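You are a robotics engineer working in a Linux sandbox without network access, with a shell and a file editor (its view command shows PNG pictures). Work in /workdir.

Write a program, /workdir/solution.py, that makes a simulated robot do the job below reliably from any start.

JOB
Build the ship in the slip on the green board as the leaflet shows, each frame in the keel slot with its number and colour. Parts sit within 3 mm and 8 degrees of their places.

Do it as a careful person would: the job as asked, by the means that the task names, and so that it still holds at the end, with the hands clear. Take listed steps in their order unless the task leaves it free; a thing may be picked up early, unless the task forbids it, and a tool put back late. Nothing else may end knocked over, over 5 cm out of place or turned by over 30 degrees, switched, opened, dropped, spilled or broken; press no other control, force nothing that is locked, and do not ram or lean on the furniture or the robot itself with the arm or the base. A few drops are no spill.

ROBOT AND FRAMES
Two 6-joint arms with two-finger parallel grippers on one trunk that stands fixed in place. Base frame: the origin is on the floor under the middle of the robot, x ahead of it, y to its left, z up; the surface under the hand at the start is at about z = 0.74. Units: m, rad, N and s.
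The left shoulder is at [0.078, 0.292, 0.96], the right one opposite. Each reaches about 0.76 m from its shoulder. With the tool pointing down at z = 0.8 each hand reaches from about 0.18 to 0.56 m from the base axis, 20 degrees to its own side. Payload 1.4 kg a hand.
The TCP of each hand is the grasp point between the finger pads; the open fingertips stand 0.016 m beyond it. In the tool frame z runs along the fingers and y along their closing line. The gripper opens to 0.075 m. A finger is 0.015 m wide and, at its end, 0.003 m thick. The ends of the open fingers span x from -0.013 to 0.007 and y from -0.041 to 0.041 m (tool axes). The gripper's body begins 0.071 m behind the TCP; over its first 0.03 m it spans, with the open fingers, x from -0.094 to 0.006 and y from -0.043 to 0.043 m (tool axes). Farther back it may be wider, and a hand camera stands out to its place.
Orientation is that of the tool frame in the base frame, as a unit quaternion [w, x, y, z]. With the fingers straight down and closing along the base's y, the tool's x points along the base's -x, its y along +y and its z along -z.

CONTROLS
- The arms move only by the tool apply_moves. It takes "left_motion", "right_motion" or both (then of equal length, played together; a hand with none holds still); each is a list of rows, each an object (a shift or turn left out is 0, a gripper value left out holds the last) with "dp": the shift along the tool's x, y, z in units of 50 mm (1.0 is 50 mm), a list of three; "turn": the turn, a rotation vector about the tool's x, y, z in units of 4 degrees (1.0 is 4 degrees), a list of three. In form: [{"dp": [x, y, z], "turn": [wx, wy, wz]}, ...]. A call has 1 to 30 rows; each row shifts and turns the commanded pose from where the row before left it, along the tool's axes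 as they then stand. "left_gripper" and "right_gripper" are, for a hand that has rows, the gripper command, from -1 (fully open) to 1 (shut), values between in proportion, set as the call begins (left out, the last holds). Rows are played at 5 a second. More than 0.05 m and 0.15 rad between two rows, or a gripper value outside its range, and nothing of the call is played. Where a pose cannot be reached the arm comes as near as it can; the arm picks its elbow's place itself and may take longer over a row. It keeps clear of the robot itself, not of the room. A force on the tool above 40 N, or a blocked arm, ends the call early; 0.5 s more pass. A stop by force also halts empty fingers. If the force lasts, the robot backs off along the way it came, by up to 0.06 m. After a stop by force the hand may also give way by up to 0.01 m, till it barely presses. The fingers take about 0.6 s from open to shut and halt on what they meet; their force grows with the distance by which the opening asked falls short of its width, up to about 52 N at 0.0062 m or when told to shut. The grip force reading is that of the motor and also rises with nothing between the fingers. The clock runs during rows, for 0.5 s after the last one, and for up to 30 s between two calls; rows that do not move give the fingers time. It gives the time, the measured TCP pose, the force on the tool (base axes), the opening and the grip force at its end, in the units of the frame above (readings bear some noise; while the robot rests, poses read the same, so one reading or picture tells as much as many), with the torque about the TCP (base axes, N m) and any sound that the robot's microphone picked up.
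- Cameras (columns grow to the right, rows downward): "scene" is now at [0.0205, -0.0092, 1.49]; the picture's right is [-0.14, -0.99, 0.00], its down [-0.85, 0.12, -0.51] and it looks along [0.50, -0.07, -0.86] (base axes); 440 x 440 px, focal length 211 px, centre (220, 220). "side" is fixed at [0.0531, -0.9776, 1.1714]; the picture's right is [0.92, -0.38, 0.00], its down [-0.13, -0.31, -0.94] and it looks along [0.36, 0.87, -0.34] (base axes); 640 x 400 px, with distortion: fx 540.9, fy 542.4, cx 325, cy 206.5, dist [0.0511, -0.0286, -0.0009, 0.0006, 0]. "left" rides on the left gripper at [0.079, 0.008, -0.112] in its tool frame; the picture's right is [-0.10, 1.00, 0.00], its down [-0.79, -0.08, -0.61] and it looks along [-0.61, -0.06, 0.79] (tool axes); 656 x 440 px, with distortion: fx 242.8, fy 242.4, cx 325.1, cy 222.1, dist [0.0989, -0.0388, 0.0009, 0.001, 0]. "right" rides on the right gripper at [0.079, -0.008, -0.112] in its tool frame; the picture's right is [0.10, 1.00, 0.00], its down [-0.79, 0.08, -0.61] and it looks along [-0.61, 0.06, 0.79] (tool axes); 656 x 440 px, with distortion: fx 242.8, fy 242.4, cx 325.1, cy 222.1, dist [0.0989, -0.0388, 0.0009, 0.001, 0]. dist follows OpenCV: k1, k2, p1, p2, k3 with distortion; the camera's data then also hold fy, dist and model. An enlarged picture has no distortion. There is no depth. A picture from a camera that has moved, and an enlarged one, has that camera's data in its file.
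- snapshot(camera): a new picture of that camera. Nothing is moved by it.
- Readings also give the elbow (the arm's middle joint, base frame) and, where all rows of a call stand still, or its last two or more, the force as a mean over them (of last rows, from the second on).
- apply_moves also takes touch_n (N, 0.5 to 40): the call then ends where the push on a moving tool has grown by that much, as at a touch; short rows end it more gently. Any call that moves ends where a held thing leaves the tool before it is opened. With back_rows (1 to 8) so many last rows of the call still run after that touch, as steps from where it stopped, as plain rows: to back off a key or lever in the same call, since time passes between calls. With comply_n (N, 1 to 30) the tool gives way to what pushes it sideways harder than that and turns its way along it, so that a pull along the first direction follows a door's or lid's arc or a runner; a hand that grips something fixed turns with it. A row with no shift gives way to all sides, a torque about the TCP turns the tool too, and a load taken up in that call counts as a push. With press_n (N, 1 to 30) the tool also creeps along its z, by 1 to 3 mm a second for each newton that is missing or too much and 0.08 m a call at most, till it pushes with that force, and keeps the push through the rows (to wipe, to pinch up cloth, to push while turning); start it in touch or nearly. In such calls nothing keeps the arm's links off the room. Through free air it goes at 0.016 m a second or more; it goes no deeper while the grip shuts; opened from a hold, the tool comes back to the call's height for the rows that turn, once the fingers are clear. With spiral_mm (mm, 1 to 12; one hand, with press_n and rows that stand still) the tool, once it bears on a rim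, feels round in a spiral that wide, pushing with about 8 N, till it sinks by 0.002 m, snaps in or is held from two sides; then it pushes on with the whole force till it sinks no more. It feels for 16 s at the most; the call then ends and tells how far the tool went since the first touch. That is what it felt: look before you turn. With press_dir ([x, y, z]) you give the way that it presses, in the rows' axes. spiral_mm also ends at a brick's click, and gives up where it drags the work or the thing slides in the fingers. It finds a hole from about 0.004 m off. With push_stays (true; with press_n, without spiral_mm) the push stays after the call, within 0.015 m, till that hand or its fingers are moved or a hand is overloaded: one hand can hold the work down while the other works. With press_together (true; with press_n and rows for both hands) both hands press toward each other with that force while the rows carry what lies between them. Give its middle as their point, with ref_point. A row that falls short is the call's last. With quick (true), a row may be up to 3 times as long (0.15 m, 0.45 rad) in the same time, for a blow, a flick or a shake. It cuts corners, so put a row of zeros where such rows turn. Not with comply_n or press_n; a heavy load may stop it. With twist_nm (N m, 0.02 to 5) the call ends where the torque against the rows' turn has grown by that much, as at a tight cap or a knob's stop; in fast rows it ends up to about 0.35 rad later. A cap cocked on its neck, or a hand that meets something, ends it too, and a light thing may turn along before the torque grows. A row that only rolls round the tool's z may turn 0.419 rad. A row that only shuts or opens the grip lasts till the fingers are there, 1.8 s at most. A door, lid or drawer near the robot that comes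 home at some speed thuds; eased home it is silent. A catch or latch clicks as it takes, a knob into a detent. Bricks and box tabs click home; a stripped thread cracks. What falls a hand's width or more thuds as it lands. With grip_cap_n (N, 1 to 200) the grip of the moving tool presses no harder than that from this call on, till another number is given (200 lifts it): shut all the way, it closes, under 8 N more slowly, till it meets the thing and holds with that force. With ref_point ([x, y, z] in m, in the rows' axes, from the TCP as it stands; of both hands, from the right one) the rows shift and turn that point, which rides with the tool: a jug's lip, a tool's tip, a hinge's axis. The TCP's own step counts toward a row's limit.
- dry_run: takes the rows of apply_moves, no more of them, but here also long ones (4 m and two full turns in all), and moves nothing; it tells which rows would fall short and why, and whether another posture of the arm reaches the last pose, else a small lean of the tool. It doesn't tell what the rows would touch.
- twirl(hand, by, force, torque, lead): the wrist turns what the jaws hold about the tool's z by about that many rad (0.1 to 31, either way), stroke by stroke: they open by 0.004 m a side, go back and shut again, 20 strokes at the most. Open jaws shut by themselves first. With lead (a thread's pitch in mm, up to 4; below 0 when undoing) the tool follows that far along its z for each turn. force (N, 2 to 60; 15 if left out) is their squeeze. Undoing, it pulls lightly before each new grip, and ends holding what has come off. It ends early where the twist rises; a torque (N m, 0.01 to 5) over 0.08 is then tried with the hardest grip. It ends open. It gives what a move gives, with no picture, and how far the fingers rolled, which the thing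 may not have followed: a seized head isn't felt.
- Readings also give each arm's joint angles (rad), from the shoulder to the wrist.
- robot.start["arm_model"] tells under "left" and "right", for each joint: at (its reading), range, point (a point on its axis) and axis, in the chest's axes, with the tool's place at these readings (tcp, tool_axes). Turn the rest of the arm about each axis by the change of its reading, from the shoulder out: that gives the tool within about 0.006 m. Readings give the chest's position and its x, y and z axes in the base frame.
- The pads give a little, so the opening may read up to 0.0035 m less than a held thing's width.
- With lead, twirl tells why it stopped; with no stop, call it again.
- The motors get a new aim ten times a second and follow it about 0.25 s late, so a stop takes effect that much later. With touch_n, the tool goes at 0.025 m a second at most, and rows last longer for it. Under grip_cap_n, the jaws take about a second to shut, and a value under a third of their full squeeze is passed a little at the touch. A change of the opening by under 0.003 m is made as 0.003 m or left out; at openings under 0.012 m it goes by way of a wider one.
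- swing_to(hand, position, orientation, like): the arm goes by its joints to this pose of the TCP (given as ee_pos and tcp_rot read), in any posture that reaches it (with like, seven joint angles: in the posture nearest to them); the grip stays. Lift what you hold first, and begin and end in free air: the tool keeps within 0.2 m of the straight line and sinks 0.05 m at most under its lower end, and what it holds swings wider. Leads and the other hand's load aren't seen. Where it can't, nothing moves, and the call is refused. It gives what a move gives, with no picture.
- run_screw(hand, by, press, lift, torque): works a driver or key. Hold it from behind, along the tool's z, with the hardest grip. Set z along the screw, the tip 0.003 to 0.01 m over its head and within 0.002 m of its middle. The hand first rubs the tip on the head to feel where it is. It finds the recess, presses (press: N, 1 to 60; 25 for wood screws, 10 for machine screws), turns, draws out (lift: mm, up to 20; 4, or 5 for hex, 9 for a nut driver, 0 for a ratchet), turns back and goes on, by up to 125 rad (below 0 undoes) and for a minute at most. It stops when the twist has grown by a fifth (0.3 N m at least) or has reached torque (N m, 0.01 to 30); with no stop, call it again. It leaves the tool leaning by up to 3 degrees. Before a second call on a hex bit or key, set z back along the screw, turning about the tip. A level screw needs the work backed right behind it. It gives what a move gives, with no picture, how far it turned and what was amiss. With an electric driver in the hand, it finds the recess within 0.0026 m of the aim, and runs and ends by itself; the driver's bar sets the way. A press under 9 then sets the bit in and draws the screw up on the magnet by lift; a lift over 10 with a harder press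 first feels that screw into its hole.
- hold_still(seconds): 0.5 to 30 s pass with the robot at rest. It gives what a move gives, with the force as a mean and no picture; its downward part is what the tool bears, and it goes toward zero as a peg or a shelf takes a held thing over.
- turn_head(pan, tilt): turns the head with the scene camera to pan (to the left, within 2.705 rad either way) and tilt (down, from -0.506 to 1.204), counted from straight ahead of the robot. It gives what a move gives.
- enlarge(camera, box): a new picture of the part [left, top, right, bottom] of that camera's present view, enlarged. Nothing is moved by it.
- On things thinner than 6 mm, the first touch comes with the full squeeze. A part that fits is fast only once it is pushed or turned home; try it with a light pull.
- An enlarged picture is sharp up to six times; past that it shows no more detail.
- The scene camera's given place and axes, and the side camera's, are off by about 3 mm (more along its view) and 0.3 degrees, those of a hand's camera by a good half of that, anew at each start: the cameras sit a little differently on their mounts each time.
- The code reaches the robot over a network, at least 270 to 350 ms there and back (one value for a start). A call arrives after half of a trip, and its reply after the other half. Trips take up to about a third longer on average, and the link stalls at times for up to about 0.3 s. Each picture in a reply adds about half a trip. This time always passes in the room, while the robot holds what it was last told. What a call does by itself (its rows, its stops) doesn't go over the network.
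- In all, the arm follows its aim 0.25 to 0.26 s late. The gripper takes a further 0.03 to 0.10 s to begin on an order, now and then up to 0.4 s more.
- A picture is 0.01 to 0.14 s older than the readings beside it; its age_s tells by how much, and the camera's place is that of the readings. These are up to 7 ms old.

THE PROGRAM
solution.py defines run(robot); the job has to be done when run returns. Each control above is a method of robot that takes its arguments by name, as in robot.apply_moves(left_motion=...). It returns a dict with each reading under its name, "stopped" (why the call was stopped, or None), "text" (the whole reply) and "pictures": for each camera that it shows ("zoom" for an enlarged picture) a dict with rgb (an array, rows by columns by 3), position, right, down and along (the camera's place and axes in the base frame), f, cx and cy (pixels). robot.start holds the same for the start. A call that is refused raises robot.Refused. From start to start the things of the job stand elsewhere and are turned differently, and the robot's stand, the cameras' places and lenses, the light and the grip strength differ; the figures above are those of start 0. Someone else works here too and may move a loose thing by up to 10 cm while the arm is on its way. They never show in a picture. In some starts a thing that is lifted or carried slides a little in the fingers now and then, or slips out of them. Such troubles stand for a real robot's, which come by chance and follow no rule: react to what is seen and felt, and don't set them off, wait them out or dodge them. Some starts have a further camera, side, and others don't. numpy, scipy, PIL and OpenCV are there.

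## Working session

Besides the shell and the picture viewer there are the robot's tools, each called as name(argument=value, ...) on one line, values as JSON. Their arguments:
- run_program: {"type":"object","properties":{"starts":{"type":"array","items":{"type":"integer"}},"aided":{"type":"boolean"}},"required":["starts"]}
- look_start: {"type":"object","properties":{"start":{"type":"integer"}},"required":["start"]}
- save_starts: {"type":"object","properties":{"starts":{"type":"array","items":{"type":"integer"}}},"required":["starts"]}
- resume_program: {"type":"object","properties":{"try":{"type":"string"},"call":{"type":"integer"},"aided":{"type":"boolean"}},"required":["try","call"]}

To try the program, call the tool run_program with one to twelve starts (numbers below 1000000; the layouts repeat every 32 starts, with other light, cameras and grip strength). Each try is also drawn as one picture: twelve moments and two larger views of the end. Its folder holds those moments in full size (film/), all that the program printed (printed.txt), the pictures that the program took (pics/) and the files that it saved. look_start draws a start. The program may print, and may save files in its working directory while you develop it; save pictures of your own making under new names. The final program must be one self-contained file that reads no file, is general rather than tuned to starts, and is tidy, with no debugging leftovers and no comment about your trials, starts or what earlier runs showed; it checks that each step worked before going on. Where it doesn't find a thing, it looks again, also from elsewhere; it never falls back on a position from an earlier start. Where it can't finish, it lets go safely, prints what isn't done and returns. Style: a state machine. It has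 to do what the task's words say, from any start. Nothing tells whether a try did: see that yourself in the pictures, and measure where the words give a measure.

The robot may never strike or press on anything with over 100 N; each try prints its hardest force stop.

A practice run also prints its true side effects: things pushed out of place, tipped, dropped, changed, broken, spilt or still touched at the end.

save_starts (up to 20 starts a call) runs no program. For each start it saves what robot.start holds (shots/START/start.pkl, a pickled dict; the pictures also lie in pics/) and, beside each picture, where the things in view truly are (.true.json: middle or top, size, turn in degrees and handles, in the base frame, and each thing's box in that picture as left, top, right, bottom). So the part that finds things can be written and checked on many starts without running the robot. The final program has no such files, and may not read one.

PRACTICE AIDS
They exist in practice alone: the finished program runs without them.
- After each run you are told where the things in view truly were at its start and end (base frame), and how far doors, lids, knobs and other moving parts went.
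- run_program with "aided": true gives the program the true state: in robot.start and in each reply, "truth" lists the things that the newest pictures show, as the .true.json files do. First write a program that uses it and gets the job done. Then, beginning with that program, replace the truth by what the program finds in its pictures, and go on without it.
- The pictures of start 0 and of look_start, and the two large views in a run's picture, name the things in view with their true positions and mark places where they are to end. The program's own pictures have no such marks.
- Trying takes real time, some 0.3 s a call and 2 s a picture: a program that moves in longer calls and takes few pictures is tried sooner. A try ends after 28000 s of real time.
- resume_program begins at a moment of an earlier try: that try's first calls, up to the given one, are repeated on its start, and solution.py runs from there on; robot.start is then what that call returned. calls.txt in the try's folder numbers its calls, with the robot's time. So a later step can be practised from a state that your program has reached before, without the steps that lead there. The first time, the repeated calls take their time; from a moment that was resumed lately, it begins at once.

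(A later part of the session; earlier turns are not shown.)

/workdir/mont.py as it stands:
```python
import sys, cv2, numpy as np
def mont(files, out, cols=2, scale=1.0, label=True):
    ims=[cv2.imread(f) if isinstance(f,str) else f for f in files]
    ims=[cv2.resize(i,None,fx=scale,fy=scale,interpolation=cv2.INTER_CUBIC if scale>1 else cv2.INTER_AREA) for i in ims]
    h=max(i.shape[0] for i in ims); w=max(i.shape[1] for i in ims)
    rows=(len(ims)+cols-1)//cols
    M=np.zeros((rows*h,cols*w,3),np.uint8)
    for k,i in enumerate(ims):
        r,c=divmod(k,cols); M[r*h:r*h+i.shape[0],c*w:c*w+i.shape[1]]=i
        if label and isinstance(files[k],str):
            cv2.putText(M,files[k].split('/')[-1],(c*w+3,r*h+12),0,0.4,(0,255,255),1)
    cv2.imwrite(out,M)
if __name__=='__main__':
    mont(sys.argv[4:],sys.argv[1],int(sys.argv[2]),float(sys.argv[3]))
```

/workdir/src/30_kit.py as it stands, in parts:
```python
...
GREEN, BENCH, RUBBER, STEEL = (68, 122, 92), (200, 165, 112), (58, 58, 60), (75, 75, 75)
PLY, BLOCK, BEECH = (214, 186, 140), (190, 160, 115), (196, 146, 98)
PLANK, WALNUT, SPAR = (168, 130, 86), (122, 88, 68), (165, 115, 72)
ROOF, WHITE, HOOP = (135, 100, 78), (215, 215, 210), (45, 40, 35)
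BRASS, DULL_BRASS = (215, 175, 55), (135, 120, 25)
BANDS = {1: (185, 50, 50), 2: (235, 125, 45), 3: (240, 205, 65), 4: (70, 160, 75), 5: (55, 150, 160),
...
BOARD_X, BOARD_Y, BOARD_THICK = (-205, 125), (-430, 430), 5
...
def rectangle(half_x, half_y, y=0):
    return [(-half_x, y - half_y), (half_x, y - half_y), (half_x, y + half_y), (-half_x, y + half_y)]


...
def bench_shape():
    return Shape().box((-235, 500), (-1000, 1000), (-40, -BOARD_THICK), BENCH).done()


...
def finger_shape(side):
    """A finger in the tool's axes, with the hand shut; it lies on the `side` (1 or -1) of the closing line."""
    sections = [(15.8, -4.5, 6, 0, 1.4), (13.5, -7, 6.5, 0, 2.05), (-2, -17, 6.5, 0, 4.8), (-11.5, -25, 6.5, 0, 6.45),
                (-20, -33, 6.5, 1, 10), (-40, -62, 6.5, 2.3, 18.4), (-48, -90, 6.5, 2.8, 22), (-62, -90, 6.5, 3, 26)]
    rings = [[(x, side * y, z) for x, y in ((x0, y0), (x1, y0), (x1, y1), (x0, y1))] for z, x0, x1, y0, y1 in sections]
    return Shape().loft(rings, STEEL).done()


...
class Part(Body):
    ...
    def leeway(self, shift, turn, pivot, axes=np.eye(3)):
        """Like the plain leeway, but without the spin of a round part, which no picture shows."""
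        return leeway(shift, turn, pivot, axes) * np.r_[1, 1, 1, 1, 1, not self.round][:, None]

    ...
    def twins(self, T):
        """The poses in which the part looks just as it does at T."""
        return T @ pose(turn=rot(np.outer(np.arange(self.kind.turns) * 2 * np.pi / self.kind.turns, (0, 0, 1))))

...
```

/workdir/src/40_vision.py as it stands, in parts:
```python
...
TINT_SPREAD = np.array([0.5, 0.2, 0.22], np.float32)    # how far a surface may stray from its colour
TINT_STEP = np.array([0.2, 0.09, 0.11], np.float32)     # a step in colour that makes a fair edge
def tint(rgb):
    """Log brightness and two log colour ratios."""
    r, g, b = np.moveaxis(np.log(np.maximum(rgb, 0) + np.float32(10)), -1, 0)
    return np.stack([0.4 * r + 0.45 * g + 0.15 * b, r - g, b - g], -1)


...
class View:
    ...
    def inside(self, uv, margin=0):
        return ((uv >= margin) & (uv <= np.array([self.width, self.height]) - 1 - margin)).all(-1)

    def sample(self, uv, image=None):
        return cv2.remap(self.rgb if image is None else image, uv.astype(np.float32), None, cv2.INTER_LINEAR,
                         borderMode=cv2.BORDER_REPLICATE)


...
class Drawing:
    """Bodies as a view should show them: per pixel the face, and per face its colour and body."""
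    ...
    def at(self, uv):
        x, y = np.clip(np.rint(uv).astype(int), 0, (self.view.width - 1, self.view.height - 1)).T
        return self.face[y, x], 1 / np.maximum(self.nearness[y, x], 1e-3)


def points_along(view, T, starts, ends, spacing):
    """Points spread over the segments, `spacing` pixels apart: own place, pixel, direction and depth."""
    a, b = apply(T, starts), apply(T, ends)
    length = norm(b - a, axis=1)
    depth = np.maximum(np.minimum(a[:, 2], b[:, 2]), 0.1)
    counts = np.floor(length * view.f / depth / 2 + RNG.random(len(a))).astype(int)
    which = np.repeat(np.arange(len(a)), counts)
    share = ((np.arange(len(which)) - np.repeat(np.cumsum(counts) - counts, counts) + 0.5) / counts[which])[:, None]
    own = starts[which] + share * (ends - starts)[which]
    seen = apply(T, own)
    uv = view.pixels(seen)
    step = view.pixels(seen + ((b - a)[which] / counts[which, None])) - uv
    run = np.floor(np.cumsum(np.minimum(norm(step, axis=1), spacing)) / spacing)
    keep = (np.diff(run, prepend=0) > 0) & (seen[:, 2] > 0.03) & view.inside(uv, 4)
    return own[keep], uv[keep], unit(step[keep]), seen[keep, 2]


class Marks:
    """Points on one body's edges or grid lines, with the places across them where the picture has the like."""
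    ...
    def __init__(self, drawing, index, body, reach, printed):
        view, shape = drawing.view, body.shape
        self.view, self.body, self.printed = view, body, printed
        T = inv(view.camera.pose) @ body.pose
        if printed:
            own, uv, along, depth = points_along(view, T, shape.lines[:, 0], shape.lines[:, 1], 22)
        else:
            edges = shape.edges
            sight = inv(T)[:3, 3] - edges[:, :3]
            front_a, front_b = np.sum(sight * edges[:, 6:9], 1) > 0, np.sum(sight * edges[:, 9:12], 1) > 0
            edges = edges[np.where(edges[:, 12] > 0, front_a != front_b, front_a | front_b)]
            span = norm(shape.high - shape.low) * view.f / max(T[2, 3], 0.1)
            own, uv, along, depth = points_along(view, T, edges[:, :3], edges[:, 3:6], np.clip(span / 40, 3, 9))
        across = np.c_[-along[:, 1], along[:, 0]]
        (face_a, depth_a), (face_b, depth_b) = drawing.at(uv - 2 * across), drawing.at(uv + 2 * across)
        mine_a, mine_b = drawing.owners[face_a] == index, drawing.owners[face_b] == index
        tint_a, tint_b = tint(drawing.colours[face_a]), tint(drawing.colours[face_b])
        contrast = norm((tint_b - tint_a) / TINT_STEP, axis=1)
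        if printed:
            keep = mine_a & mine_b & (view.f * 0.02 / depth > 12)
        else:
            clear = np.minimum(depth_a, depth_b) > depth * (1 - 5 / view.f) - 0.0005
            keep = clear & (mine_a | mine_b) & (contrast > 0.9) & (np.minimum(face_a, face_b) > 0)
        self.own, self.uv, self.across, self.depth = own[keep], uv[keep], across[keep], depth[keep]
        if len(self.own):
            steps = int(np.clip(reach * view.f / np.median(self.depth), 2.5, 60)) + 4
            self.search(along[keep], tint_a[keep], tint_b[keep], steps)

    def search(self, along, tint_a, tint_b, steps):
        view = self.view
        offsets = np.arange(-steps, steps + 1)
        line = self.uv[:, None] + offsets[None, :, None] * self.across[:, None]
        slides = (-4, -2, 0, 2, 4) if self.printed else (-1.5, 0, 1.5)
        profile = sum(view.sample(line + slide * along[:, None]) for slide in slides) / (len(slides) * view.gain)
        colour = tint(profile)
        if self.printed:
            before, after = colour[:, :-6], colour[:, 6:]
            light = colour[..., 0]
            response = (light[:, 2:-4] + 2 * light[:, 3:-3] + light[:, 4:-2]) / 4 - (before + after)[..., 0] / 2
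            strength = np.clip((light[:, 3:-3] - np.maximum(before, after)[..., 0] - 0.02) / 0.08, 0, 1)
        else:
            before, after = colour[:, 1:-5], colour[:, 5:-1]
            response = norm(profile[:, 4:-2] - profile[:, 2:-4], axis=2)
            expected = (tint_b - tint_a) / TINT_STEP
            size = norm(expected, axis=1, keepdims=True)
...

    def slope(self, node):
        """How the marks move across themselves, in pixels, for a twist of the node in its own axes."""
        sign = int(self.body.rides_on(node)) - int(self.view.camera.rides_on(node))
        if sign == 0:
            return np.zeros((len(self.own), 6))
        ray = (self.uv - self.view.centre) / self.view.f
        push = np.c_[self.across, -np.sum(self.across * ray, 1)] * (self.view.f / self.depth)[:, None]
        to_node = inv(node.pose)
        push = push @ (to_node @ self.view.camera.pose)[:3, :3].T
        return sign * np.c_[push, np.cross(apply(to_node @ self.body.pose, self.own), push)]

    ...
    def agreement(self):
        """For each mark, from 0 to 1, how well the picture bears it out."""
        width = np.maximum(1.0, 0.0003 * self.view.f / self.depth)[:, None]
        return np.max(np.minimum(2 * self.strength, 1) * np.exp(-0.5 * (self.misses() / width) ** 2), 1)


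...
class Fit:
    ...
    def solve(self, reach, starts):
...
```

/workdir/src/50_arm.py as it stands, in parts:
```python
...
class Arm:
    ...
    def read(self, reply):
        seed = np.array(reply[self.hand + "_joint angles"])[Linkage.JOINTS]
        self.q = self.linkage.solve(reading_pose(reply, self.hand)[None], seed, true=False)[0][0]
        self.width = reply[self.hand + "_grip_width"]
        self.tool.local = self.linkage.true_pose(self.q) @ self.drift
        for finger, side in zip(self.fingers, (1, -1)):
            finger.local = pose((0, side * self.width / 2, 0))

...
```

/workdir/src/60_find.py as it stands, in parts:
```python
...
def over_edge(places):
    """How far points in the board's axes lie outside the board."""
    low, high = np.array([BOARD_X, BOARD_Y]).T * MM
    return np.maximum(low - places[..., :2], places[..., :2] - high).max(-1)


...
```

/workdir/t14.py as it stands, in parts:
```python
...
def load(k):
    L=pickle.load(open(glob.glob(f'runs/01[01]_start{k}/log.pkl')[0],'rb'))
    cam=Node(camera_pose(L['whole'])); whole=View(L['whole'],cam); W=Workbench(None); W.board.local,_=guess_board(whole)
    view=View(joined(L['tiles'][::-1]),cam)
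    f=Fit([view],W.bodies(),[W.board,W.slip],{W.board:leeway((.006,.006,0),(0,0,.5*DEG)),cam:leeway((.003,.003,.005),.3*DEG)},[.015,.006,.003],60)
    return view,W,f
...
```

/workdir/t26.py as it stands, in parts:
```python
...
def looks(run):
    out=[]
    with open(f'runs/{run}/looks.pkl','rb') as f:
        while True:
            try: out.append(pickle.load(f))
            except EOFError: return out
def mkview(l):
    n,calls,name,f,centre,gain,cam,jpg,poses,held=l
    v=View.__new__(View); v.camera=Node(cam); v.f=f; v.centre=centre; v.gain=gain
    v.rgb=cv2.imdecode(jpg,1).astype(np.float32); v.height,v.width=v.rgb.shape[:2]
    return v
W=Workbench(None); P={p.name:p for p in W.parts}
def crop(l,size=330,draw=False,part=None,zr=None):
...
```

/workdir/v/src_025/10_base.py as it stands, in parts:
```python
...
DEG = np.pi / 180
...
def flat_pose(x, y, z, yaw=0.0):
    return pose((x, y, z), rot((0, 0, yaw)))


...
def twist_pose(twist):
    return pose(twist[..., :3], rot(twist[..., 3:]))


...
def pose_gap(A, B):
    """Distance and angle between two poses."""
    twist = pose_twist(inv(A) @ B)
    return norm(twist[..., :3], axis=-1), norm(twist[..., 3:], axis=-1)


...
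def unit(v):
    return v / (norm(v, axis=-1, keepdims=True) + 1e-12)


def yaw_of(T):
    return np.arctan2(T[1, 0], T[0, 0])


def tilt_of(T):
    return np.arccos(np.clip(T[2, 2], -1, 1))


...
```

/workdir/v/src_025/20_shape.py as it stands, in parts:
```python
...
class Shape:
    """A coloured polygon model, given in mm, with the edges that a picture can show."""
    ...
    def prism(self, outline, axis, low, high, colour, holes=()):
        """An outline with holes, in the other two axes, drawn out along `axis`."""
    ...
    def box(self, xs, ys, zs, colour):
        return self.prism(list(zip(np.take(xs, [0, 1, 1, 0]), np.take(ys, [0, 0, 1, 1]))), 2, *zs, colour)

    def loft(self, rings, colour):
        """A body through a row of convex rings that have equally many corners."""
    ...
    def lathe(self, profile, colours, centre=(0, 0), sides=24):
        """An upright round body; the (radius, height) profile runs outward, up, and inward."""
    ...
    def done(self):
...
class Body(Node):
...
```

View /workdir/v/a.png

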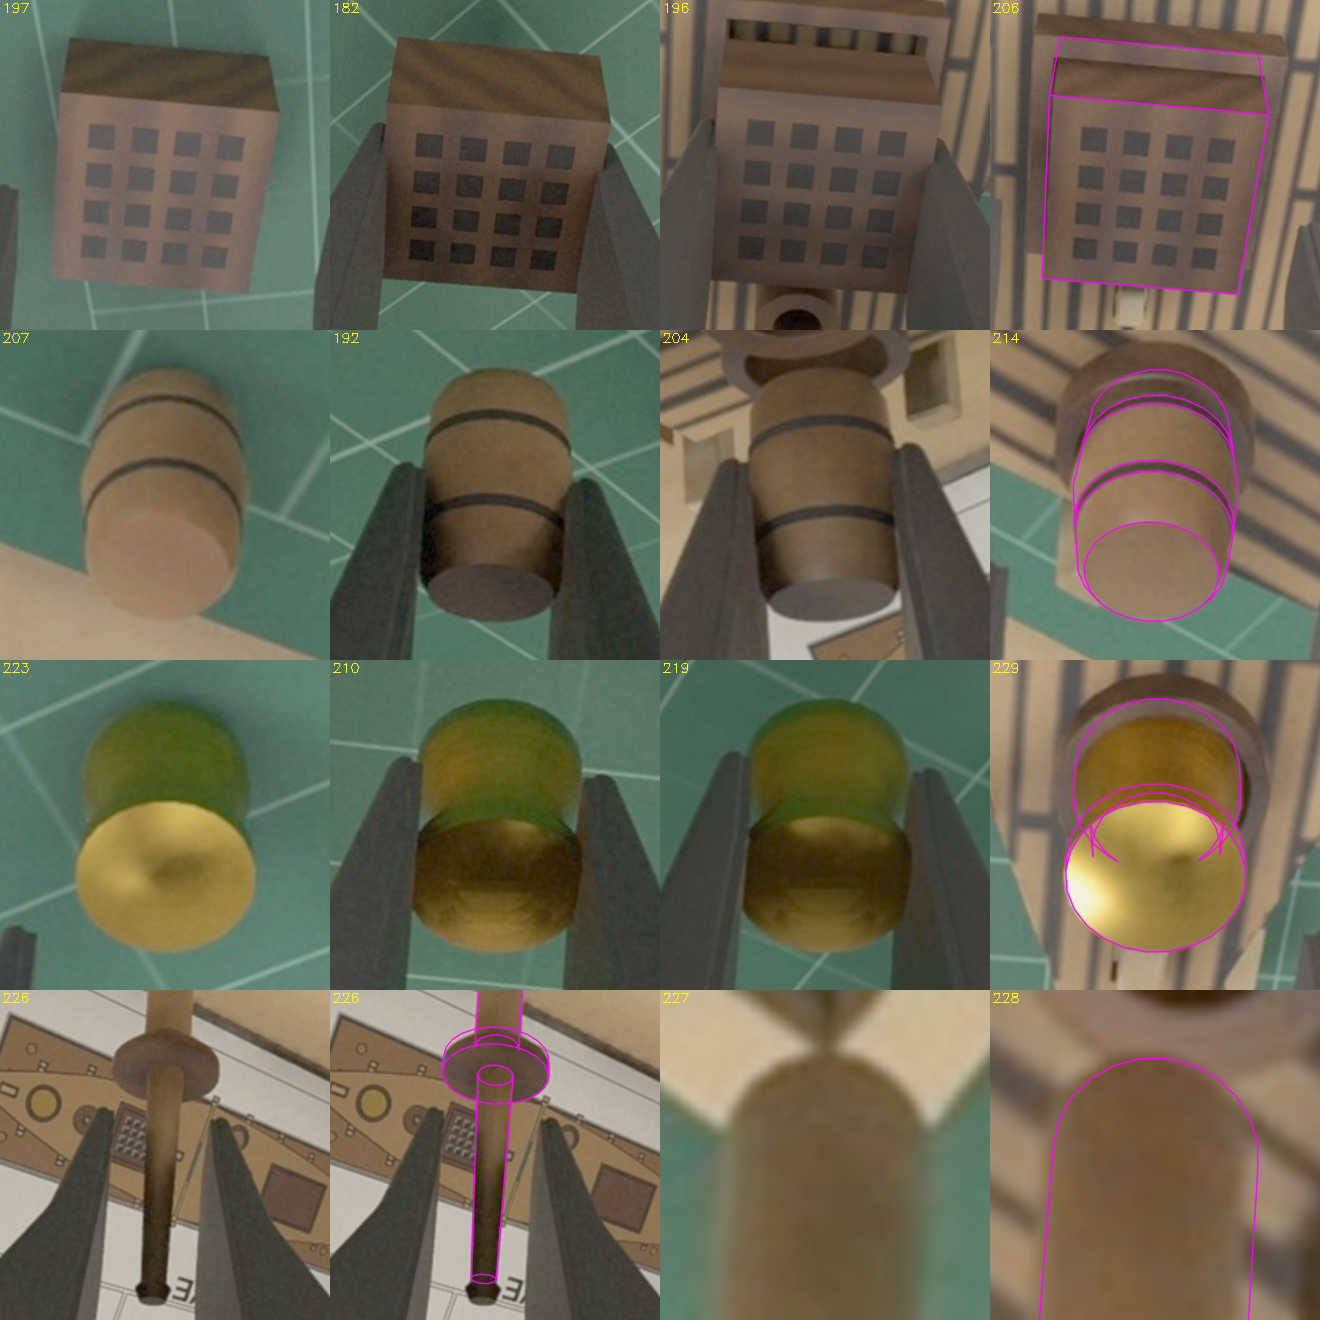

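```bash
cd /workdir && cat > ed.py <<'P'
def sub(f,a,b,n=1):
    s=open('/workdir/src/'+f).read(); assert s.count(a)>=1,(f,a)
    if n==1: assert s.count(a)==1,(f,a,s.count(a))
    open('/workdir/src/'+f,'w').write(s.replace(a,b))
def between(f,a,b,new):
    s=open('/workdir/src/'+f).read(); i=s.index(a); j=s.index(b,i) if b else len(s)
    open('/workdir/src/'+f,'w').write(s[:i]+new+s[j:])
P
python3 - <<'P'
from ed import *
sub('40_vision.py','''own place, pixel, direction and depth."""''','''segment, own place, pixel, direction, depth."""''')
sub('40_vision.py','return own[keep], uv[keep], unit','return which[keep], own[keep], uv[keep], unit')
between('40_vision.py','        if printed:\n            own, uv','    def slope(self','''        if printed:
            which, own, uv, along, depth = points_along(view, T, shape.lines[:, 0], shape.lines[:, 1], 22)
        else:
            edges = shape.edges
            sight = inv(T)[:3, 3] - edges[:, :3]
            front_a, front_b = np.sum(sight * edges[:, 6:9], 1) > 0, np.sum(sight * edges[:, 9:12], 1) > 0
            edges = edges[np.where(edges[:, 12] > 0, front_a != front_b, front_a | front_b)]
            spacing = np.clip(norm(shape.high - shape.low) * view.f / max(T[2, 3], 0.1) / 40, 3, 9)
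            which, own, uv, along, depth = points_along(view, T, edges[:, :3], edges[:, 3:6], spacing)
        across = np.c_[-along[:, 1], along[:, 0]]
        faces, depths = (np.stack(sides, 1) for sides in zip(drawing.at(uv - 2 * across), drawing.at(uv + 2 * across)))
        mine, known = drawing.owners[faces] == index, drawing.colours[faces].any(2)
        tints = tint(drawing.colours[faces])
        if printed:
            keep = mine.all(1) & (view.f * 0.02 / depth > 12)
        else:
            bulge = 0.007 * mine * edges[which, 12:]    # a round body stands out in front of its outline
            clear = (depths + bulge).min(1) > depth * (1 - 5 / view.f) - 0.0005
            keep = clear & mine.any(1) & (norm((tints[:, 1] - tints[:, 0]) / TINT_STEP, axis=1) > 0.9)
        self.own, self.uv, self.across, self.depth = own[keep], uv[keep], across[keep], depth[keep]
        if len(self.own):
            steps = int(np.clip(reach * view.f / np.median(self.depth), 2.5, 60)) + 4
            self.search(along[keep], tints[keep], known[keep], steps)

    def search(self, along, tints, known, steps):
        """Finds the best few places for each mark, given the tints on its two sides, as far as they are known."""
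        view = self.view
        offsets = np.arange(-steps, steps + 1)
        line = self.uv[:, None] + offsets[None, :, None] * self.across[:, None]
        slides = (-4, -2, 0, 2, 4) if self.printed else (-1.5, 0, 1.5)
        profile = sum(view.sample(line + slide * along[:, None]) for slide in slides) / (len(slides) * view.gain)
        colour = tint(profile)
        if self.printed:
            sides, light = np.stack([colour[:, :-6], colour[:, 6:]], 2), colour[..., 0]
            response = (light[:, 2:-4] + 2 * light[:, 3:-3] + light[:, 4:-2]) / 4 - sides[..., 0].mean(2)
            strength = np.clip((light[:, 3:-3] - sides[..., 0].max(2) - 0.02) / 0.08, 0, 1)
        else:
            sides = np.stack([colour[:, 1:-5], colour[:, 5:-1]], 2)
            response = norm(profile[:, 4:-2] - profile[:, 2:-4], axis=2)
            expected, change = (tints[:, 1:] - tints[:, :1]) / TINT_STEP, (colour[:, 4:-2] - colour[:, 2:-4]) / TINT_STEP
            step = np.where(known.all(1)[:, None], np.sum(change * unit(expected), 2), 0.7 * norm(change, axis=2))
            strength = np.clip((step - 0.15) / (0.35 * np.minimum(norm(expected, axis=2), 4)), 0, 1)
        stray = (sides - tints[:, None]) / TINT_SPREAD * known[:, None, :, None]
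        stray[..., 0] *= np.where(stray[..., 0] < 0, 0.7, 1)            # shadows are common
        strength = strength / (1 + (np.sum(stray ** 2, (2, 3)) / 5) ** 2)
        left, middle, right = response[:, :-2], response[:, 1:-1], response[:, 2:]
        strength = strength[:, 1:-1] * ((middle > left) & (middle >= right)) * view.inside(line[:, 4:-4], 2)
        place = offsets[4:-4] + 0.5 * (left - right) / np.minimum(left - 2 * middle + right, -1e-6)
        best = np.argsort(-strength, axis=1)[:, :self.CHOICES]
        self.strength = np.take_along_axis(strength, best, 1)
        self.offset = np.where(self.strength > 0, np.take_along_axis(place, best, 1), 0)

''')
sub('30_kit.py','''    return Shape().box((-235, 500), (-1000, 1000), (-40, -BOARD_THICK), BENCH).done()''','''    """The bench's top, with a patch of no known colour where the leaflet stands."""
    shape = Shape().box((-235, 500), (-1000, 1000), (-40, -BOARD_THICK), BENCH)
    return shape.box((140, 500), (-280, 280), (-BOARD_THICK, 0.5 - BOARD_THICK), UNKNOWN).done()''')
sub('30_kit.py','BRASS, DULL_BRASS = (215, 175, 55), (135, 120, 25)','BRASS, DULL_BRASS, UNKNOWN = (215, 175, 55), (135, 120, 25), (0, 0, 0)')
P
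cat > t27.py <<'P'
# shape parameter fit on logged looks
from t26 import *
def mast(p):
    r0,r1,r2,z2,r3,z3,z4,r4,r5,z5,r6,z6,r7,z7=p
    prof=[(0,0),(r0,0),(r1,1.5),(r2,z2),(r3,z3),(r3,z4),(r4,z4),(r5,z5),(r6,z6),(r7,z7),(0,z7)]
    return Shape().lathe(prof,[SPAR]*3+[WALNUT]*3+[SPAR]*4).done()
def house(p):
    a,b,z0,z1,A,B,z2=p
    return Shape().prism(rectangle(a,b),2,z0,z1,WHITE).prism(rectangle(A,B),2,z1,z2,ROOF).done()
def grating(p):
    a,z0,z1,h,s=p
    sh=Shape().prism(rectangle(a,a),2,z0,z1,WALNUT)
    for c in itertools.product(np.arange(-1.5,2)*s,repeat=2): sh.prism(np.add(rectangle(h,h),c),2,z1,z1+.1,HOOP)
    return sh.done()
def cask(p):
    r0,r1,r2,z2,r3,z3,r4,H=p
    lower=[(0,0),(r0,0),(r1,1),(r2,z2),(r3,z3)]
    return Shape().lathe(lower+[(r4,H/2)]+[(r,H-z) for r,z in lower[::-1]],[SPAR]*3+[HOOP,SPAR,SPAR,HOOP,SPAR,SPAR,BEECH]).done()
def capstan(p):
    r0,r1,z2,r3,z3,r4,z4,r5,z5,z6,z7=p
    return Shape().lathe([(0,0),(r0,0),(r1,1),(r1,z2),(r3,z3),(r4,z4),(r5,z5),(r5,z6),(0,z7)],[DULL_BRASS]*7+[BRASS]).done()
M={'mast':(mast,[3,4.02,3.75,95.5,8.85,97.8,101,2.95,1.9,138,2.6,139.5,2.2,141]),'deckhouse':(house,[15.05,23,.6,27,17,25,28.3]),'grating':(grating,[15,.5,21,1.8,6]),
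   'cask':(cask,[5.65,6.3,6.75,5,6.85,6.25,7.2,20]),'capstan':(capstan,[7.4,8.4,6,6.7,9,6.2,14.9,8.5,17.1,20.1,22])}
def fit(key,L,make,p0,sig=.5,its=5,show=None):
    p=np.array(p0,float); fs=[finger_shape(1),finger_shape(-1)]; items=[]
    for l in L:
        if key not in l[2] or l[2] not in l[8]: continue
        v=mkview(l); po=l[8]; B=po['board']; name=l[2]
        others=[Body(b.shape,B) for b in W.landmarks+W.backdrop[:1]]+[Body(P[n].shape,T) for n,T in po.items() if n in P and n!=name]+[Body(fs[0],po['f0']),Body(fs[1],po['f1'])]
        T=po[name]; loc=inv(B)@T; host=P[name].host.name
        if l[9]: S=leeway(.0012,1.2*DEG); kind='h'
        elif loc[2,3]<.004:
            if over_edge(loc[:3,3])>-.01 or tilt_of(T)>.1: continue
            T=B@flat_pose(loc[0,3],loc[1,3],0,yaw_of(loc)) if key!='mast' else T
            S=leeway((.002,.002,.00015),np.array([.15,.15,3])*DEG if key!='mast' else 1*DEG); kind='b'
        else:
            seat=po[host]@P[name].seat
            if norm((seat-T)[:3,3])>.004: continue
            T=min(P[name].twins(seat),key=lambda t:pose_gap(t,T)[1]); S=leeway((.0005,.0005,.0003),np.array([.4,.4,1])*DEG); kind='s'
        items.append([v,others,T,S,kind,np.zeros(6),l])
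    for it in range(its):
        sh=make(p); D=[(make(p+.02*e).edges[:,:6]-sh.edges[:,:6])/.02 for e in np.eye(len(p))]
        N=np.eye(len(p))/sig**2; g=(np.array(p0)-p)/sig**2; sup=[]; keep=[]
        for I in items:
            v,others,T,S,kind,x,l=I; b=Body(sh,T@twist_pose(S@x))
            m=Marks(Drawing(v,others+[b]),len(others),b,.002,False)
            if len(m.own)<12: continue
            a,e=sh.edges[:,:3],sh.edges[:,3:6]-sh.edges[:,:3]
            s=np.clip(np.einsum('nej,ej->ne',m.own[:,None]-a,e)/(np.sum(e*e,1)+1e-15),0,1); k=np.argmin(norm(m.own[:,None]-a-s[...,None]*e,axis=2),1); s=s[np.arange(len(k)),k][:,None]
            sl=m.slope(b); Jp=np.stack([np.sum(sl[:,:3]*(d[k,:3]*(1-s)+d[k,3:]*s),1) for d in D],1); Jx=sl@S
            dx=np.zeros(6); ppm=v.f/m.depth
            for wd in np.geomspace([.0007,.0005,.0003,.0002,.0002,.0002,.0002][it],.00015,5):
                w=np.hypot(.5,wd*ppm); like=m.strength*np.exp(-.5*((m.offset-(Jx@dx)[:,None])/w[:,None])**2); sh_=like/(like.sum(1,keepdims=True)+.1)
                if wd==np.geomspace([.0007,.0005,.0003,.0002,.0002,.0002,.0002][it],.00015,5)[1 if it<2 else 4]: use=(sh_,w)
                wt=sh_.sum(1)*.25/w**2; y=(sh_*m.offset).sum(1)/(sh_.sum(1)+1e-9); A=Jx.T@(Jx*wt[:,None])+np.eye(6); dx=np.linalg.solve(A,Jx.T@(wt*y)-x)
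            sh_,w=use; wt=sh_.sum(1)*.25/w**2; y=(sh_*m.offset).sum(1)/(sh_.sum(1)+1e-9); A=Jx.T@(Jx*wt[:,None])+np.eye(6); Bm=Jx.T@(Jp*wt[:,None]); bx=Jx.T@(wt*y)-x
            N+=Jp.T@(Jp*wt[:,None])-Bm.T@np.linalg.solve(A,Bm); g+=Jp.T@(wt*y)-Bm.T@np.linalg.solve(A,bx); keep.append((I,A,Bm,bx)); sup.append((kind,m.agreement().mean(),len(m.own)))
        dp=np.linalg.solve(N,g); p+=dp
        for I,A,Bm,bx in keep: I[5]=I[5]+np.linalg.solve(A,bx-Bm@dp)
    print(key,p,'\n  sd',np.sqrt(np.diag(inv(N))),{k:(sum(s[0]==k for s in sup),round(np.mean([s[1] for s in sup if s[0]==k] or [0]),2),int(np.mean([s[2] for s in sup if s[0]==k] or [0]))) for k in 'bhs'})
    return p,items
if __name__=='__main__':
    L=[l for k in (0,6,4) for l in looks(f'026_start{k}')]+[l for l in looks('026_start1') if l[0]<=210]
    for key in sys.argv[1:]:
        p,items=fit(key,L,*M[key]); pickle.dump((p,[(I[6],I[2]@twist_pose(I[3]@I[5]),I[4]) for I in items]),open(f'v/fit_{key}.pkl','wb'))
P
(python3 t27.py mast > v/o1.txt 2>&1 & python3 t27.py deckhouse grating cask capstan > v/o2.txt 2>&1; wait; cat v/o1.txt v/o2.txt)
```

```text
mast [  2.94   3.87   4.    95.44   9.08  98.79 100.82   2.69   2.11 137.83   2.77 139.24   1.96 140.96] 
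  sd [0.23 0.02 0.02 0.46 0.02 0.14 0.13 0.04 0.04 0.3  0.1  0.14 0.05 0.12] {'b': (8, np.float64(0.78), 112), 'h': (87, np.float64(0.68), 85), 's': (1, np.float64(0.78), 96)}
deckhouse [15.12 23.11  0.49 26.63 17.09 25.28 27.83] 
  sd [0.03 0.05 0.16 0.12 0.03 0.06 0.12] {'b': (6, np.float64(0.81), 160), 'h': (18, np.float64(0.85), 129), 's': (3, np.float64(0.82), 130)}
grating [15.07  0.92 20.83  1.85  6.01] 
  sd [0.03 0.28 0.24 0.01 0.01] {'b': (4, np.float64(0.95), 448), 'h': (20, np.float64(0.92), 404), 's': (3, np.float64(0.95), 387)}
cask [ 5.68  6.22  6.71  5.06  6.78  6.24  7.23 20.03] 
  sd [0.02 0.02 0.02 0.02 0.02 0.02 0.04 0.04] {'b': (12, np.float64(0.84), 177), 'h': (31, np.float64(0.76), 136), 's': (6, np.float64(0.72), 156)}
capstan [ 7.4   8.33  5.69  6.74  9.    6.16 14.9   8.57 17.   19.84 22.  ] 
  sd [0.5  0.04 0.32 0.23 0.5  0.48 0.5  0.02 0.14 0.08 0.5 ] {'b': (10, np.float64(0.59), 105), 'h': (22, np.float64(0.53), 71), 's': (3, np.float64(0.58), 86)}
```

```bash
cd /workdir && cat > t28.py <<'P'
from t27 import *
rows=[]
class Q: pass
def c(key,i,**k):
    p,it=pickle.load(open(f'v/fit_{key}.pkl','rb')); q=Q(); q.shape=M[key][0](p); l,T,kind=it[i]; l=list(l); l[8]={**l[8],l[2]:T}
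    return crop(l,part=q,**k)
rows.append(np.hstack([c('mast',0,zr=(90,145)),c('mast',0,zr=(90,145),draw=True),c('mast',4,zr=(0,10),draw=True),c('mast',8,zr=(0,10),draw=True)]))
rows.append(np.hstack([c('mast',0,zr=(94,104)),c('mast',0,zr=(94,104),draw=True),c('mast',0,zr=(130,145)),c('mast',0,zr=(130,145),draw=True)]))
rows.append(np.hstack([c('deckhouse',i,draw=True) for i in (0,4,-4,-1)]))
cv2.imwrite('v/a.png',np.vstack(rows))
P
python3 t28.py
```

```text
(no output)
```

View /workdir/v/a.png

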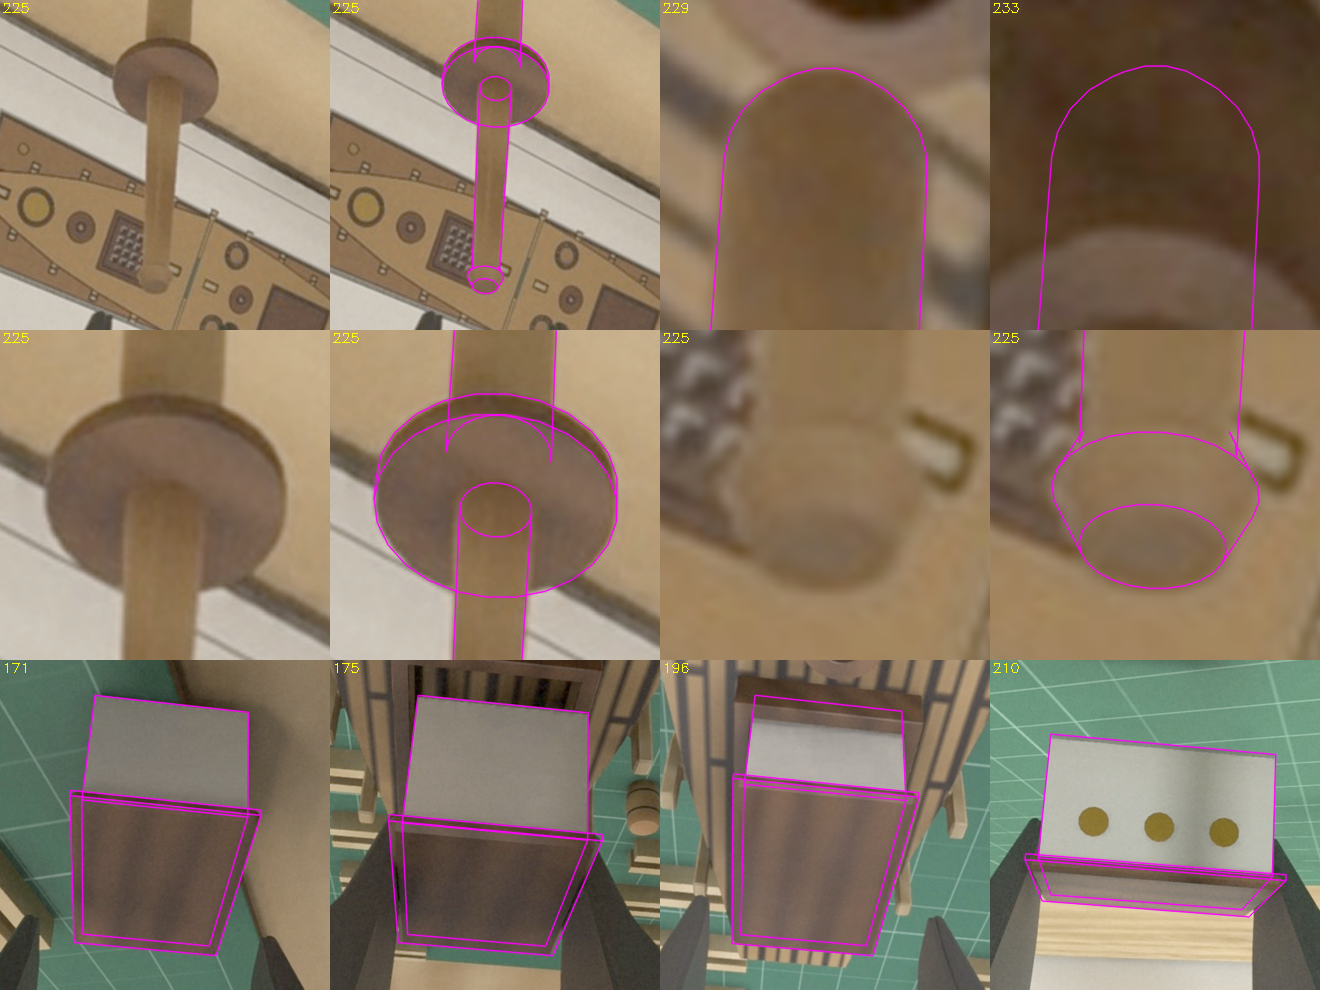

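```bash
cd /workdir && python3 - <<'P'
s=open('t27.py').read()
a=s.index('def house(p)'); b=s.index('def cask(p)')
s=s[:a]+'''def block(rows): return [[(x,y,z) for x,y in rectangle(a,b)] for a,b,z in rows]
def house(p):
    a,b,A,B,z1,z2,z3=p
    return Shape().loft(block([(a-1,b-1,0),(a,b,1),(a,b,z1-1)]),WHITE).loft(block([(A-1,B-1,z1-1),(A,B,z1),(A,B,z2),(A-1,B-1,z3)]),ROOF).done()
def grating(p):
    a,z1,h,s=p
    sh=Shape().loft(block([(a-1,a-1,0),(a,a,1),(a,a,z1)]),WALNUT)
    for c in itertools.product(np.arange(-1.5,2)*s,repeat=2): sh.prism(np.add(rectangle(h,h),c),2,z1,z1+.1,HOOP)
    return sh.done()
'''+s[b:]
s=s.replace('[15.05,23,.6,27,17,25,28.3]','[15.05,23.05,17.05,25.05,27,28,29]').replace('[15,.5,21,1.8,6]','[15,21,1.8,6]')
open('t27.py','w').write(s)
P
python3 t27.py deckhouse grating
```

```text
deckhouse [15.08 22.99 17.08 25.   27.01 28.03 28.95] 
  sd [0.02 0.05 0.02 0.08 0.05 0.05 0.2 ] {'b': (6, np.float64(0.86), 139), 'h': (18, np.float64(0.85), 107), 's': (3, np.float64(0.84), 113)}
grating [15.09 20.87  1.85  6.01] 
  sd [0.03 0.07 0.01 0.01] {'b': (4, np.float64(0.95), 339), 'h': (20, np.float64(0.93), 336), 's': (3, np.float64(0.98), 319)}
```

```bash
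cd /workdir && sh() { ./lg 026_start$1 | awk "/$2/{f=1} f&&/release/{exit} f" | grep "gate" | sed 's/ w .*//; s/ F .*//' | cut -c1-130 | sed -n "$3"; }; echo "== s6 f9"; sh 6 "approach frame 9" 4,24p; echo "== s1 f9"; ./lg 026_start1 | awk '/approach frame 9/{n++} n==2&&/release/{exit} n==2' | grep gate | sed 's/ F .*//' | sed -n 4,18p; echo "== s4 f4"; sh 4 "approach frame 4" 5,17p; echo "== s0 fore deck"; sh 0 "approach fore deck" 3,17p
```

```text
== s6 f9
 gate 34 f120 [1.4 0.1 36.6] r[-0.5 0.6 0.] aim [-0.5 0.5] d [-1.2 0. -2.4]
 gate 17 f121 [2.7 0.1 21.7] r[-0.6 0.3 0.1] aim [-0.5 0.5] d [-1.3 1.1 -5.]
 gate 17 f122 [-1. 0.4 19.] r[0.1 0.3 -0.3] aim [-1.5 0.5] d [-1. -0.1 -2.2]
 gate -2 f123 [-0.9 0.1 9.2] r[0.2 -0.6 -0.2] aim [-1.5 0.5] d [-1. 0.4 -10.5]
 gate -2 f124 [-1.2 -0. 8.5] r[0.2 -1.7 -0.3] aim [-1.5 0.5] d [-0.8 2.2 -13.3]
 gate -2 f125 [-1.2 -0.1 8.2] r[-0.1 -1.8 -0.3] aim [-1.5 0.5] d [-1.7 3.7 -15.3]
 gate -2 f126 [-1.2 -0.2 7.8] r[-0.5 -1.9 -0.2] aim [-1.5 0.5] d [-2.7 5.4 -17.7]
 gate -2 f127 [-1.1 -0.4 20.6] r[-0.3 0. 0.1] aim [-0.7 0.6] d [0.9 1.1 -21.7]
 gate 17 f128 [-1.2 -1.1 27.3] r[-0.2 -0.6 -0.1] aim [-0.2 0.7] d [0.8 0.7 -10.7]
 gate 17 f129 [-1.4 0.1 27.6] r[0.1 -0.5 -0.1] aim [0.2 1.1] d [0.8 0.7 -10.8]
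 gate 17 f130 [3.4 -0.1 21.7] r[-0.3 -0.3 0.2] aim [0.6 0.9] d [-0.9 1.4 -4.8]
 gate 17 f131 [-0.9 0.2 24.3] r[-0.3 -0. -0.1] aim [-1.1 0.8] d [-0.4 0.1 -7.5]
 gate 17 f132 [-0.6 0.2 24.1] r[-0.6 0.2 -0.1] aim [-1.1 0.8] d [-1. 1.8 -10.]
 gate 17 f133 [-0.4 2.3 30.1] r[0.9 -0.6 -0.1] aim [-0.7 0.7] d [-0. -1.1 -12.2]
 gate 17 f134 [-1.2 -1.2 31.] r[0.1 -1.4 -0.] aim [-0.4 -0.3] d [-0.1 0.9 -13.2]
 gate 17 f135 [1.4 -0.2 21.8] r[-0.6 0.3 0.2] aim [0. 0.4] d [-0.8 1. -5.7]
 gate 17 f136 [1.3 0.1 21.9] r[-0.1 0.3 0.1] aim [-0.7 0.5] d [-1.5 -0.1 -5.1]
 gate 17 f137 [0.7 -0.1 21.8] r[-0.6 -1.3 0.4] aim [-1.2 0.5] d [-1.4 0.5 -4.5]
 gate 17 f138 [1.2 -0.2 21.9] r[-0.6 -0.3 0.2] aim [-1.2 0.5] d [-2.8 1.6 -7.8]
 gate 17 f139 [-1.1 0.3 19.7] r[0. 0.9 0.1] aim [-1.4 0.6] d [-0. 0.6 -2.9]
 gate -2 f140 [-1. 0.3 10.2] r[0.5 -1. -0.3] aim [-1.4 0.6] d [-0. 1.1 -11.7]
== s1 f9
 gate 34 f127 [-0.1 -0.4 34.5] r[0.1 0.3 -0.5] aim [-0.7 -0.2] d [0.2 -1.6 -1.2]
 gate 17 f128 [-0.8 0. 17.8] r[-0. -0.5 0.1] aim [-0.7 -0.2] d [-0.4 0.8 -0.2]
 gate -2 f129 [-0.4 -0. 9.9] r[0. -0.2 0.] aim [-0.7 -0.2] d [0.3 0.6 -11.4]
 gate -2 f130 [-0.5 0.1 9.5] r[0. -0.3 0.3] aim [-0.7 -0.2] d [-1.6 -1. -13.9]
 gate -2 f131 [-0.6 0.1 9.1] r[0.2 0.1 0.1] aim [-0.7 -0.2] d [-2.9 -1.3 -16.4]
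 gate -2 f132 [-0.1 0.1 8.9] r[0.4 -0.8 0.2] aim [-0.7 -0.2] d [-4.4 -1.7 -18.9]
 gate -2 f133 [-0.1 0.1 11.8] r[-0. -1.2 0.2] aim [-0.6 -0.3] d [-0.3 -0.6 -13.3]
 gate -2 f134 [-0.1 0.2 11.4] r[0.1 -1.2 0.2] aim [-0.6 -0.3] d [-1.2 -1.1 -16.3]
 gate -2 f135 [-0. 0.2 11.] r[0.2 -1.1 0.3] aim [-0.6 -0.3] d [-3.3 -1.5 -18.4]
 gate -2 f136 [-0.2 0.3 10.3] r[0.3 -0.6 0.3] aim [-0.6 -0.3] d [-4.8 -2.1 -20.5]
 gate -2 f137 [-0.2 0.2 11.2] r[0.2 -0.9 0.2] aim [-0.5 -0.4] d [0.3 -0.8 -13.4]
 gate -2 f138 [-0.3 0.2 10.9] r[0.2 -0.7 0.3] aim [-0.5 -0.4] d [-1.1 -0.9 -15.5]
 gate -2 f139 [-0.2 0.3 10.5] r[0.3 -0.5 0.3] aim [-0.5 -0.4] d [-2.9 -1.4 -18.]
 gate -2 f140 [-0.2 0.3 10.] r[0.4 -0.6 0.3] aim [-0.5 -0.4] d [-4.2 -2.3 -20.1]
 gate -2 f141 [-0.5 0.1 14.] r[-0.1 -2. -0.2] aim [-0.5 -0.4] d [1. -0.2 -15.9]
== s4 f4
 gate 34 f056 [-0.2 0.5 35.1] r[0.1 0.1 0.1] aim [-0.5 0.5] d [-0.4 0.1 -0.8]
 gate 17 f057 [0.3 0.3 22.3] r[-0.2 -0.5 0.2] aim [-0.5 0.5] d [-0.4 0.2 -4.8]
 gate 17 f058 [0.3 0.1 22.4] r[-0.4 -0.8 0.4] aim [-0.5 0.5] d [-2. 1.1 -7.6]
 gate 17 f059 [0.9 -0.1 22.4] r[-0.2 -0.2 0.5] aim [-0.6 0.4] d [-1.3 1. -5.6]
 gate 17 f060 [1.1 -0.1 22.4] r[-0.2 -1.1 0.2] aim [-0.6 0.4] d [-2.7 2.2 -8.2]
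 gate 17 f061 [-0. -0.1 22.4] r[-0.1 -0.8 0.1] aim [-1. 0.5] d [-1.3 0.5 -5.2]
 gate 17 f062 [0.1 -0.2 22.5] r[-0.2 -1.3 0.3] aim [-1. 0.5] d [-1.9 2.1 -7.8]
 gate 17 f063 [0.4 -0.2 22.4] r[-0.2 1. -0.2] aim [-0.9 0.6] d [-0.6 0.4 -5.4]
 gate 17 f064 [0.5 -0.2 22.4] r[-0.8 -1.7 -0.] aim [-0.9 0.6] d [-3.7 1.7 -8.5]
 gate 17 f065 [1.1 -0.1 22.4] r[-0.2 1.1 0.1] aim [-1. 0.6] d [-0.8 0.7 -4.5]
 gate 17 f066 [1.4 -0.2 22.4] r[-1.1 -1.9 0.2] aim [-1. 0.6] d [-3.9 2.2 -8.8]
 gate 17 f067 [0. -0. 22.3] r[0. 0.2 0.] aim [-1.4 0.7] d [-0.9 0.1 -4.6]
 gate 17 f068 [0.2 -0.1 22.4] r[-0.7 -1.1 0.2] aim [-1.4 0.7] d [-2.4 1.8 -7.9]
== s0 fore deck
 gate 3.5 f153 [-0.6 0.5 9.4][-0.8 0.2 17.2] r[3.7 -2.6 -0.] aim [-0.7 -0.2 -0.7 -0.2] d [-2.3 -0.5 -5.4]
 gate 3.5 f154 [-0.5 0.1 9.4][-0.2 0.1 12.1] r[1.3 -1.2 -0.1] aim [-0.7 -0.2 -0.7 -0.2] d [-1.9 -1.7 -6.1]
 gate 3.5 f155 [2.7 -0.8 9.4][3.1 -0.9 12.4] r[1.4 -0.6 -0.2] aim [-0.5 -0.2 -0.6 -0.2] d [-2.8 -0.5 -3.5]
 gate 3.5 f156 [-1. 0.3 9.5][-0.2 0.3 13.] r[1.7 -0.7 -0.4] aim [-1.6 0.1 -1.9 0.1] d [-1.5 -0.7 -3.4]
 gate 3.5 f157 [-1. 0.1 9.4][-0. 0.1 7.9] r[-0.7 -0.5 -0.5] aim [-1.6 0.1 -1.9 0.1] d [-2.7 -2.1 -4.3]
 gate 3.5 f158 [2.5 -1.6 9.4][2.2 -1.8 16.4] r[3.4 0.2 0.2] aim [-0.9 -0. -1.5 -0.] d [-2.2 0.8 -5.4]
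 gate 3.5 f159 [-1. -0.4 9.5][-0.2 -0.4 12.4] r[1.3 -1.5 -0.4] aim [-1.9 0.6 -2.1 0.7] d [-2.5 0.3 -3.1]
 gate 3.5 f160 [-0.9 -0.4 9.5][0.8 -0.5 11.] r[0.7 -1.1 -0.8] aim [-1.9 0.6 -2.1 0.7] d [-3.1 -1. -5.5]
 gate 3.5 f161 [1.8 -0.5 9.6][1.5 -0.6 15.] r[2.6 -0.3 0.1] aim [-1.1 0.5 -2. 0.6] d [-2.5 0.7 -4.9]
 gate 3.5 f162 [1.1 -0.3 9.5][2.3 -0.4 13.] r[1.7 -0. -0.6] aim [-1.7 0.5 -2.2 0.6] d [-2.4 0.3 -3.4]
 gate 3.5 f163 [0.2 -0.4 5.4][-0.7 -0.7 13.7] r[4. -0.1 0.4] aim [-1.8 0.4 -2.7 0.5] d [-1.8 0.5 -1.8]
 gate 1.5 f164 [-0.2 -0. 1.6][-0.7 -0.3 9.7] r[3.9 -1.8 0.2] aim [-1.8 0.4 -2.7 0.5] d [-2. -0.3 -2.7]
 gate 1.5 f165 [-0.3 -0.1 3.6][-0.9 -0.3 9.8] r[2.9 -1.6 0.2] aim [-1.8 0.4 -2.7 0.5] d [-3.5 0.3 -7.3]
 gate 1.5 f166 [-0.6 0.3 4.1][-0.9 0.2 9.9] r[2.8 0.6 0.1] aim [-1.4 0.3 -1.7 0.4] d [-0.4 0.4 -4.]
 gate 1.5 f167 [-0.4 0.3 3.3][-0.7 0.2 9.8] r[3.1 -1.4 0.1] aim [-1.4 0.3 -1.7 0.4] d [-3.7 0.3 -6.8]
```

```bash
cd /workdir; ./lg 026_start1 | awk '/approach frame 9/{n++} n==2&&/release/{exit} n==2' | grep gate | sed -n 19,45p | cut -c1-120;  ./lg 026_start6 | awk '/approach frame 9/{n++} n==1&&/release/{exit} n==1' | grep gate | sed -n '25,40p' | cut -c1-120; for k in 0 1 4 6; do ./lg 026_start$k | grep "plan frame 9"; done; python3 mont.py v/a.png 2 1.0 runs/026_start6/f{126,134}.jpg runs/026_start1/f{132,141}.jpg
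```

```text
 gate -2 f142 [-0.1 0.2 13.8] r[0. -2.2 -0.1] aim [-0.5 -0.4] d [-0.7 -1. -17.7] F [-7.9 -1.6 8.6] w 4.2
 gate -2 f143 [-0.5 0.2 13.1] r[0.2 -1.7 -0.1] aim [-0.5 -0.4] d [-2.7 -2. -20.6] F [-6.1 -1. 9.9] w 4.2
 gate -2 f144 [-0.2 0.2 13.] r[0.3 -1.9 -0.] aim [-0.5 -0.4] d [-4.4 -2.5 -23.2] F [-6.5 -0.2 11.3] w 4.2
 gate -2 f145 [-0.6 -0.1 9.5] r[0.1 -0.2 -0.1] aim [-0.5 -0.5] d [-0.4 -0.4 -12.1] F [-3.9 -0.1 7.6] w 4.2
 gate -2 f146 [-0.4 -0. 9.] r[0.1 -0.1 -0.1] aim [-0.5 -0.5] d [-1.2 -1.3 -14.] F [-3.7 -0.4 8.4] w 4.2
 gate -2 f147 [-0. -0. 9.] r[0.2 -0.8 -0.1] aim [-0.5 -0.5] d [-2.9 -1.3 -15.9] F [-4.5 -0.6 9.5] w 4.2
 gate -2 f148 [-0.5 -0. 8.4] r[0.3 -0.2 -0.] aim [-0.5 -0.5] d [-4.8 -2. -18.7] F [-4.5 -0.2 9.5] w 4.2
 gate -2 f149 [-0.1 0.1 14.5] r[-0.2 -2.9 0.1] aim [-0.3 -0.4] d [-0.2 -0.5 -16.2] F [-5.5 -1.4 9.5] w 4.2
 gate -2 f150 [-0.1 0.1 13.6] r[-0.1 -1.9 0.1] aim [-0.3 -0.4] d [-1.5 -1.4 -18.3] F [-6.8 -0.5 8.2] w 4.2
 gate -2 f151 [-0.2 0.1 13.2] r[0. -1.7 0.1] aim [-0.3 -0.4] d [-3.1 -1.7 -20.4] F [-6.5 -0.5 9.5] w 4.2
 gate -2 f152 [-0.1 0.2 12.7] r[0.2 -1.4 0.2] aim [-0.3 -0.4] d [-4.6 -2.2 -22.7] F [-5.9 -1. 12.3] w 4.2
 gate -2 f153 [-0.5 0.4 -0.1] r[0.6 0.9 -0.3] aim [-0.4 -0.4] d [0.2 -0.3 -2.7] F [-2.9 -0.7 3.1] w 4.2
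 gate -2 f141 [-0.9 0.2 10.] r[0.3 -1.5 -0.2] aim [-1.4 0.6] d [-1.3 1.7 -13.7] F [-2.3 2. 3.8] w 4.3
 gate -2 f142 [-1. 0. 9.6] r[0.2 -2.4 -0.1] aim [-1.4 0.6] d [-1.6 3.9 -16.9] F [-2.3 -0.7 3.7] w 4.3
 gate -2 f143 [-1.3 -0.5 -0.3] r[-0.8 -0.6 0.1] aim [-1.4 0.6] d [-2.7 4.5 -10.4] F [-1.1 1.1 1.3] w 4.3
 plan frame 9 right cost 5.7 spot [-17. 0. 40.] lean 56 to keel [0. -120. 15.7]
 plan frame 9 left cost 24.6 spot [-14. 0. 40.] lean 28 to board/slip [-175. 35. 0.]
 plan frame 9 right cost 3.3 spot [-17. 0. 40.] lean 35 to keel [0. -120. 15.7]
 plan frame 9 right cost 3.1 spot [-17. 0. 40.] lean 42 to keel [0. -120. 15.7]
 plan frame 9 left cost 5.1 spot [-17. 0. 40.] lean 56 to keel [0. -120. 15.7]
```

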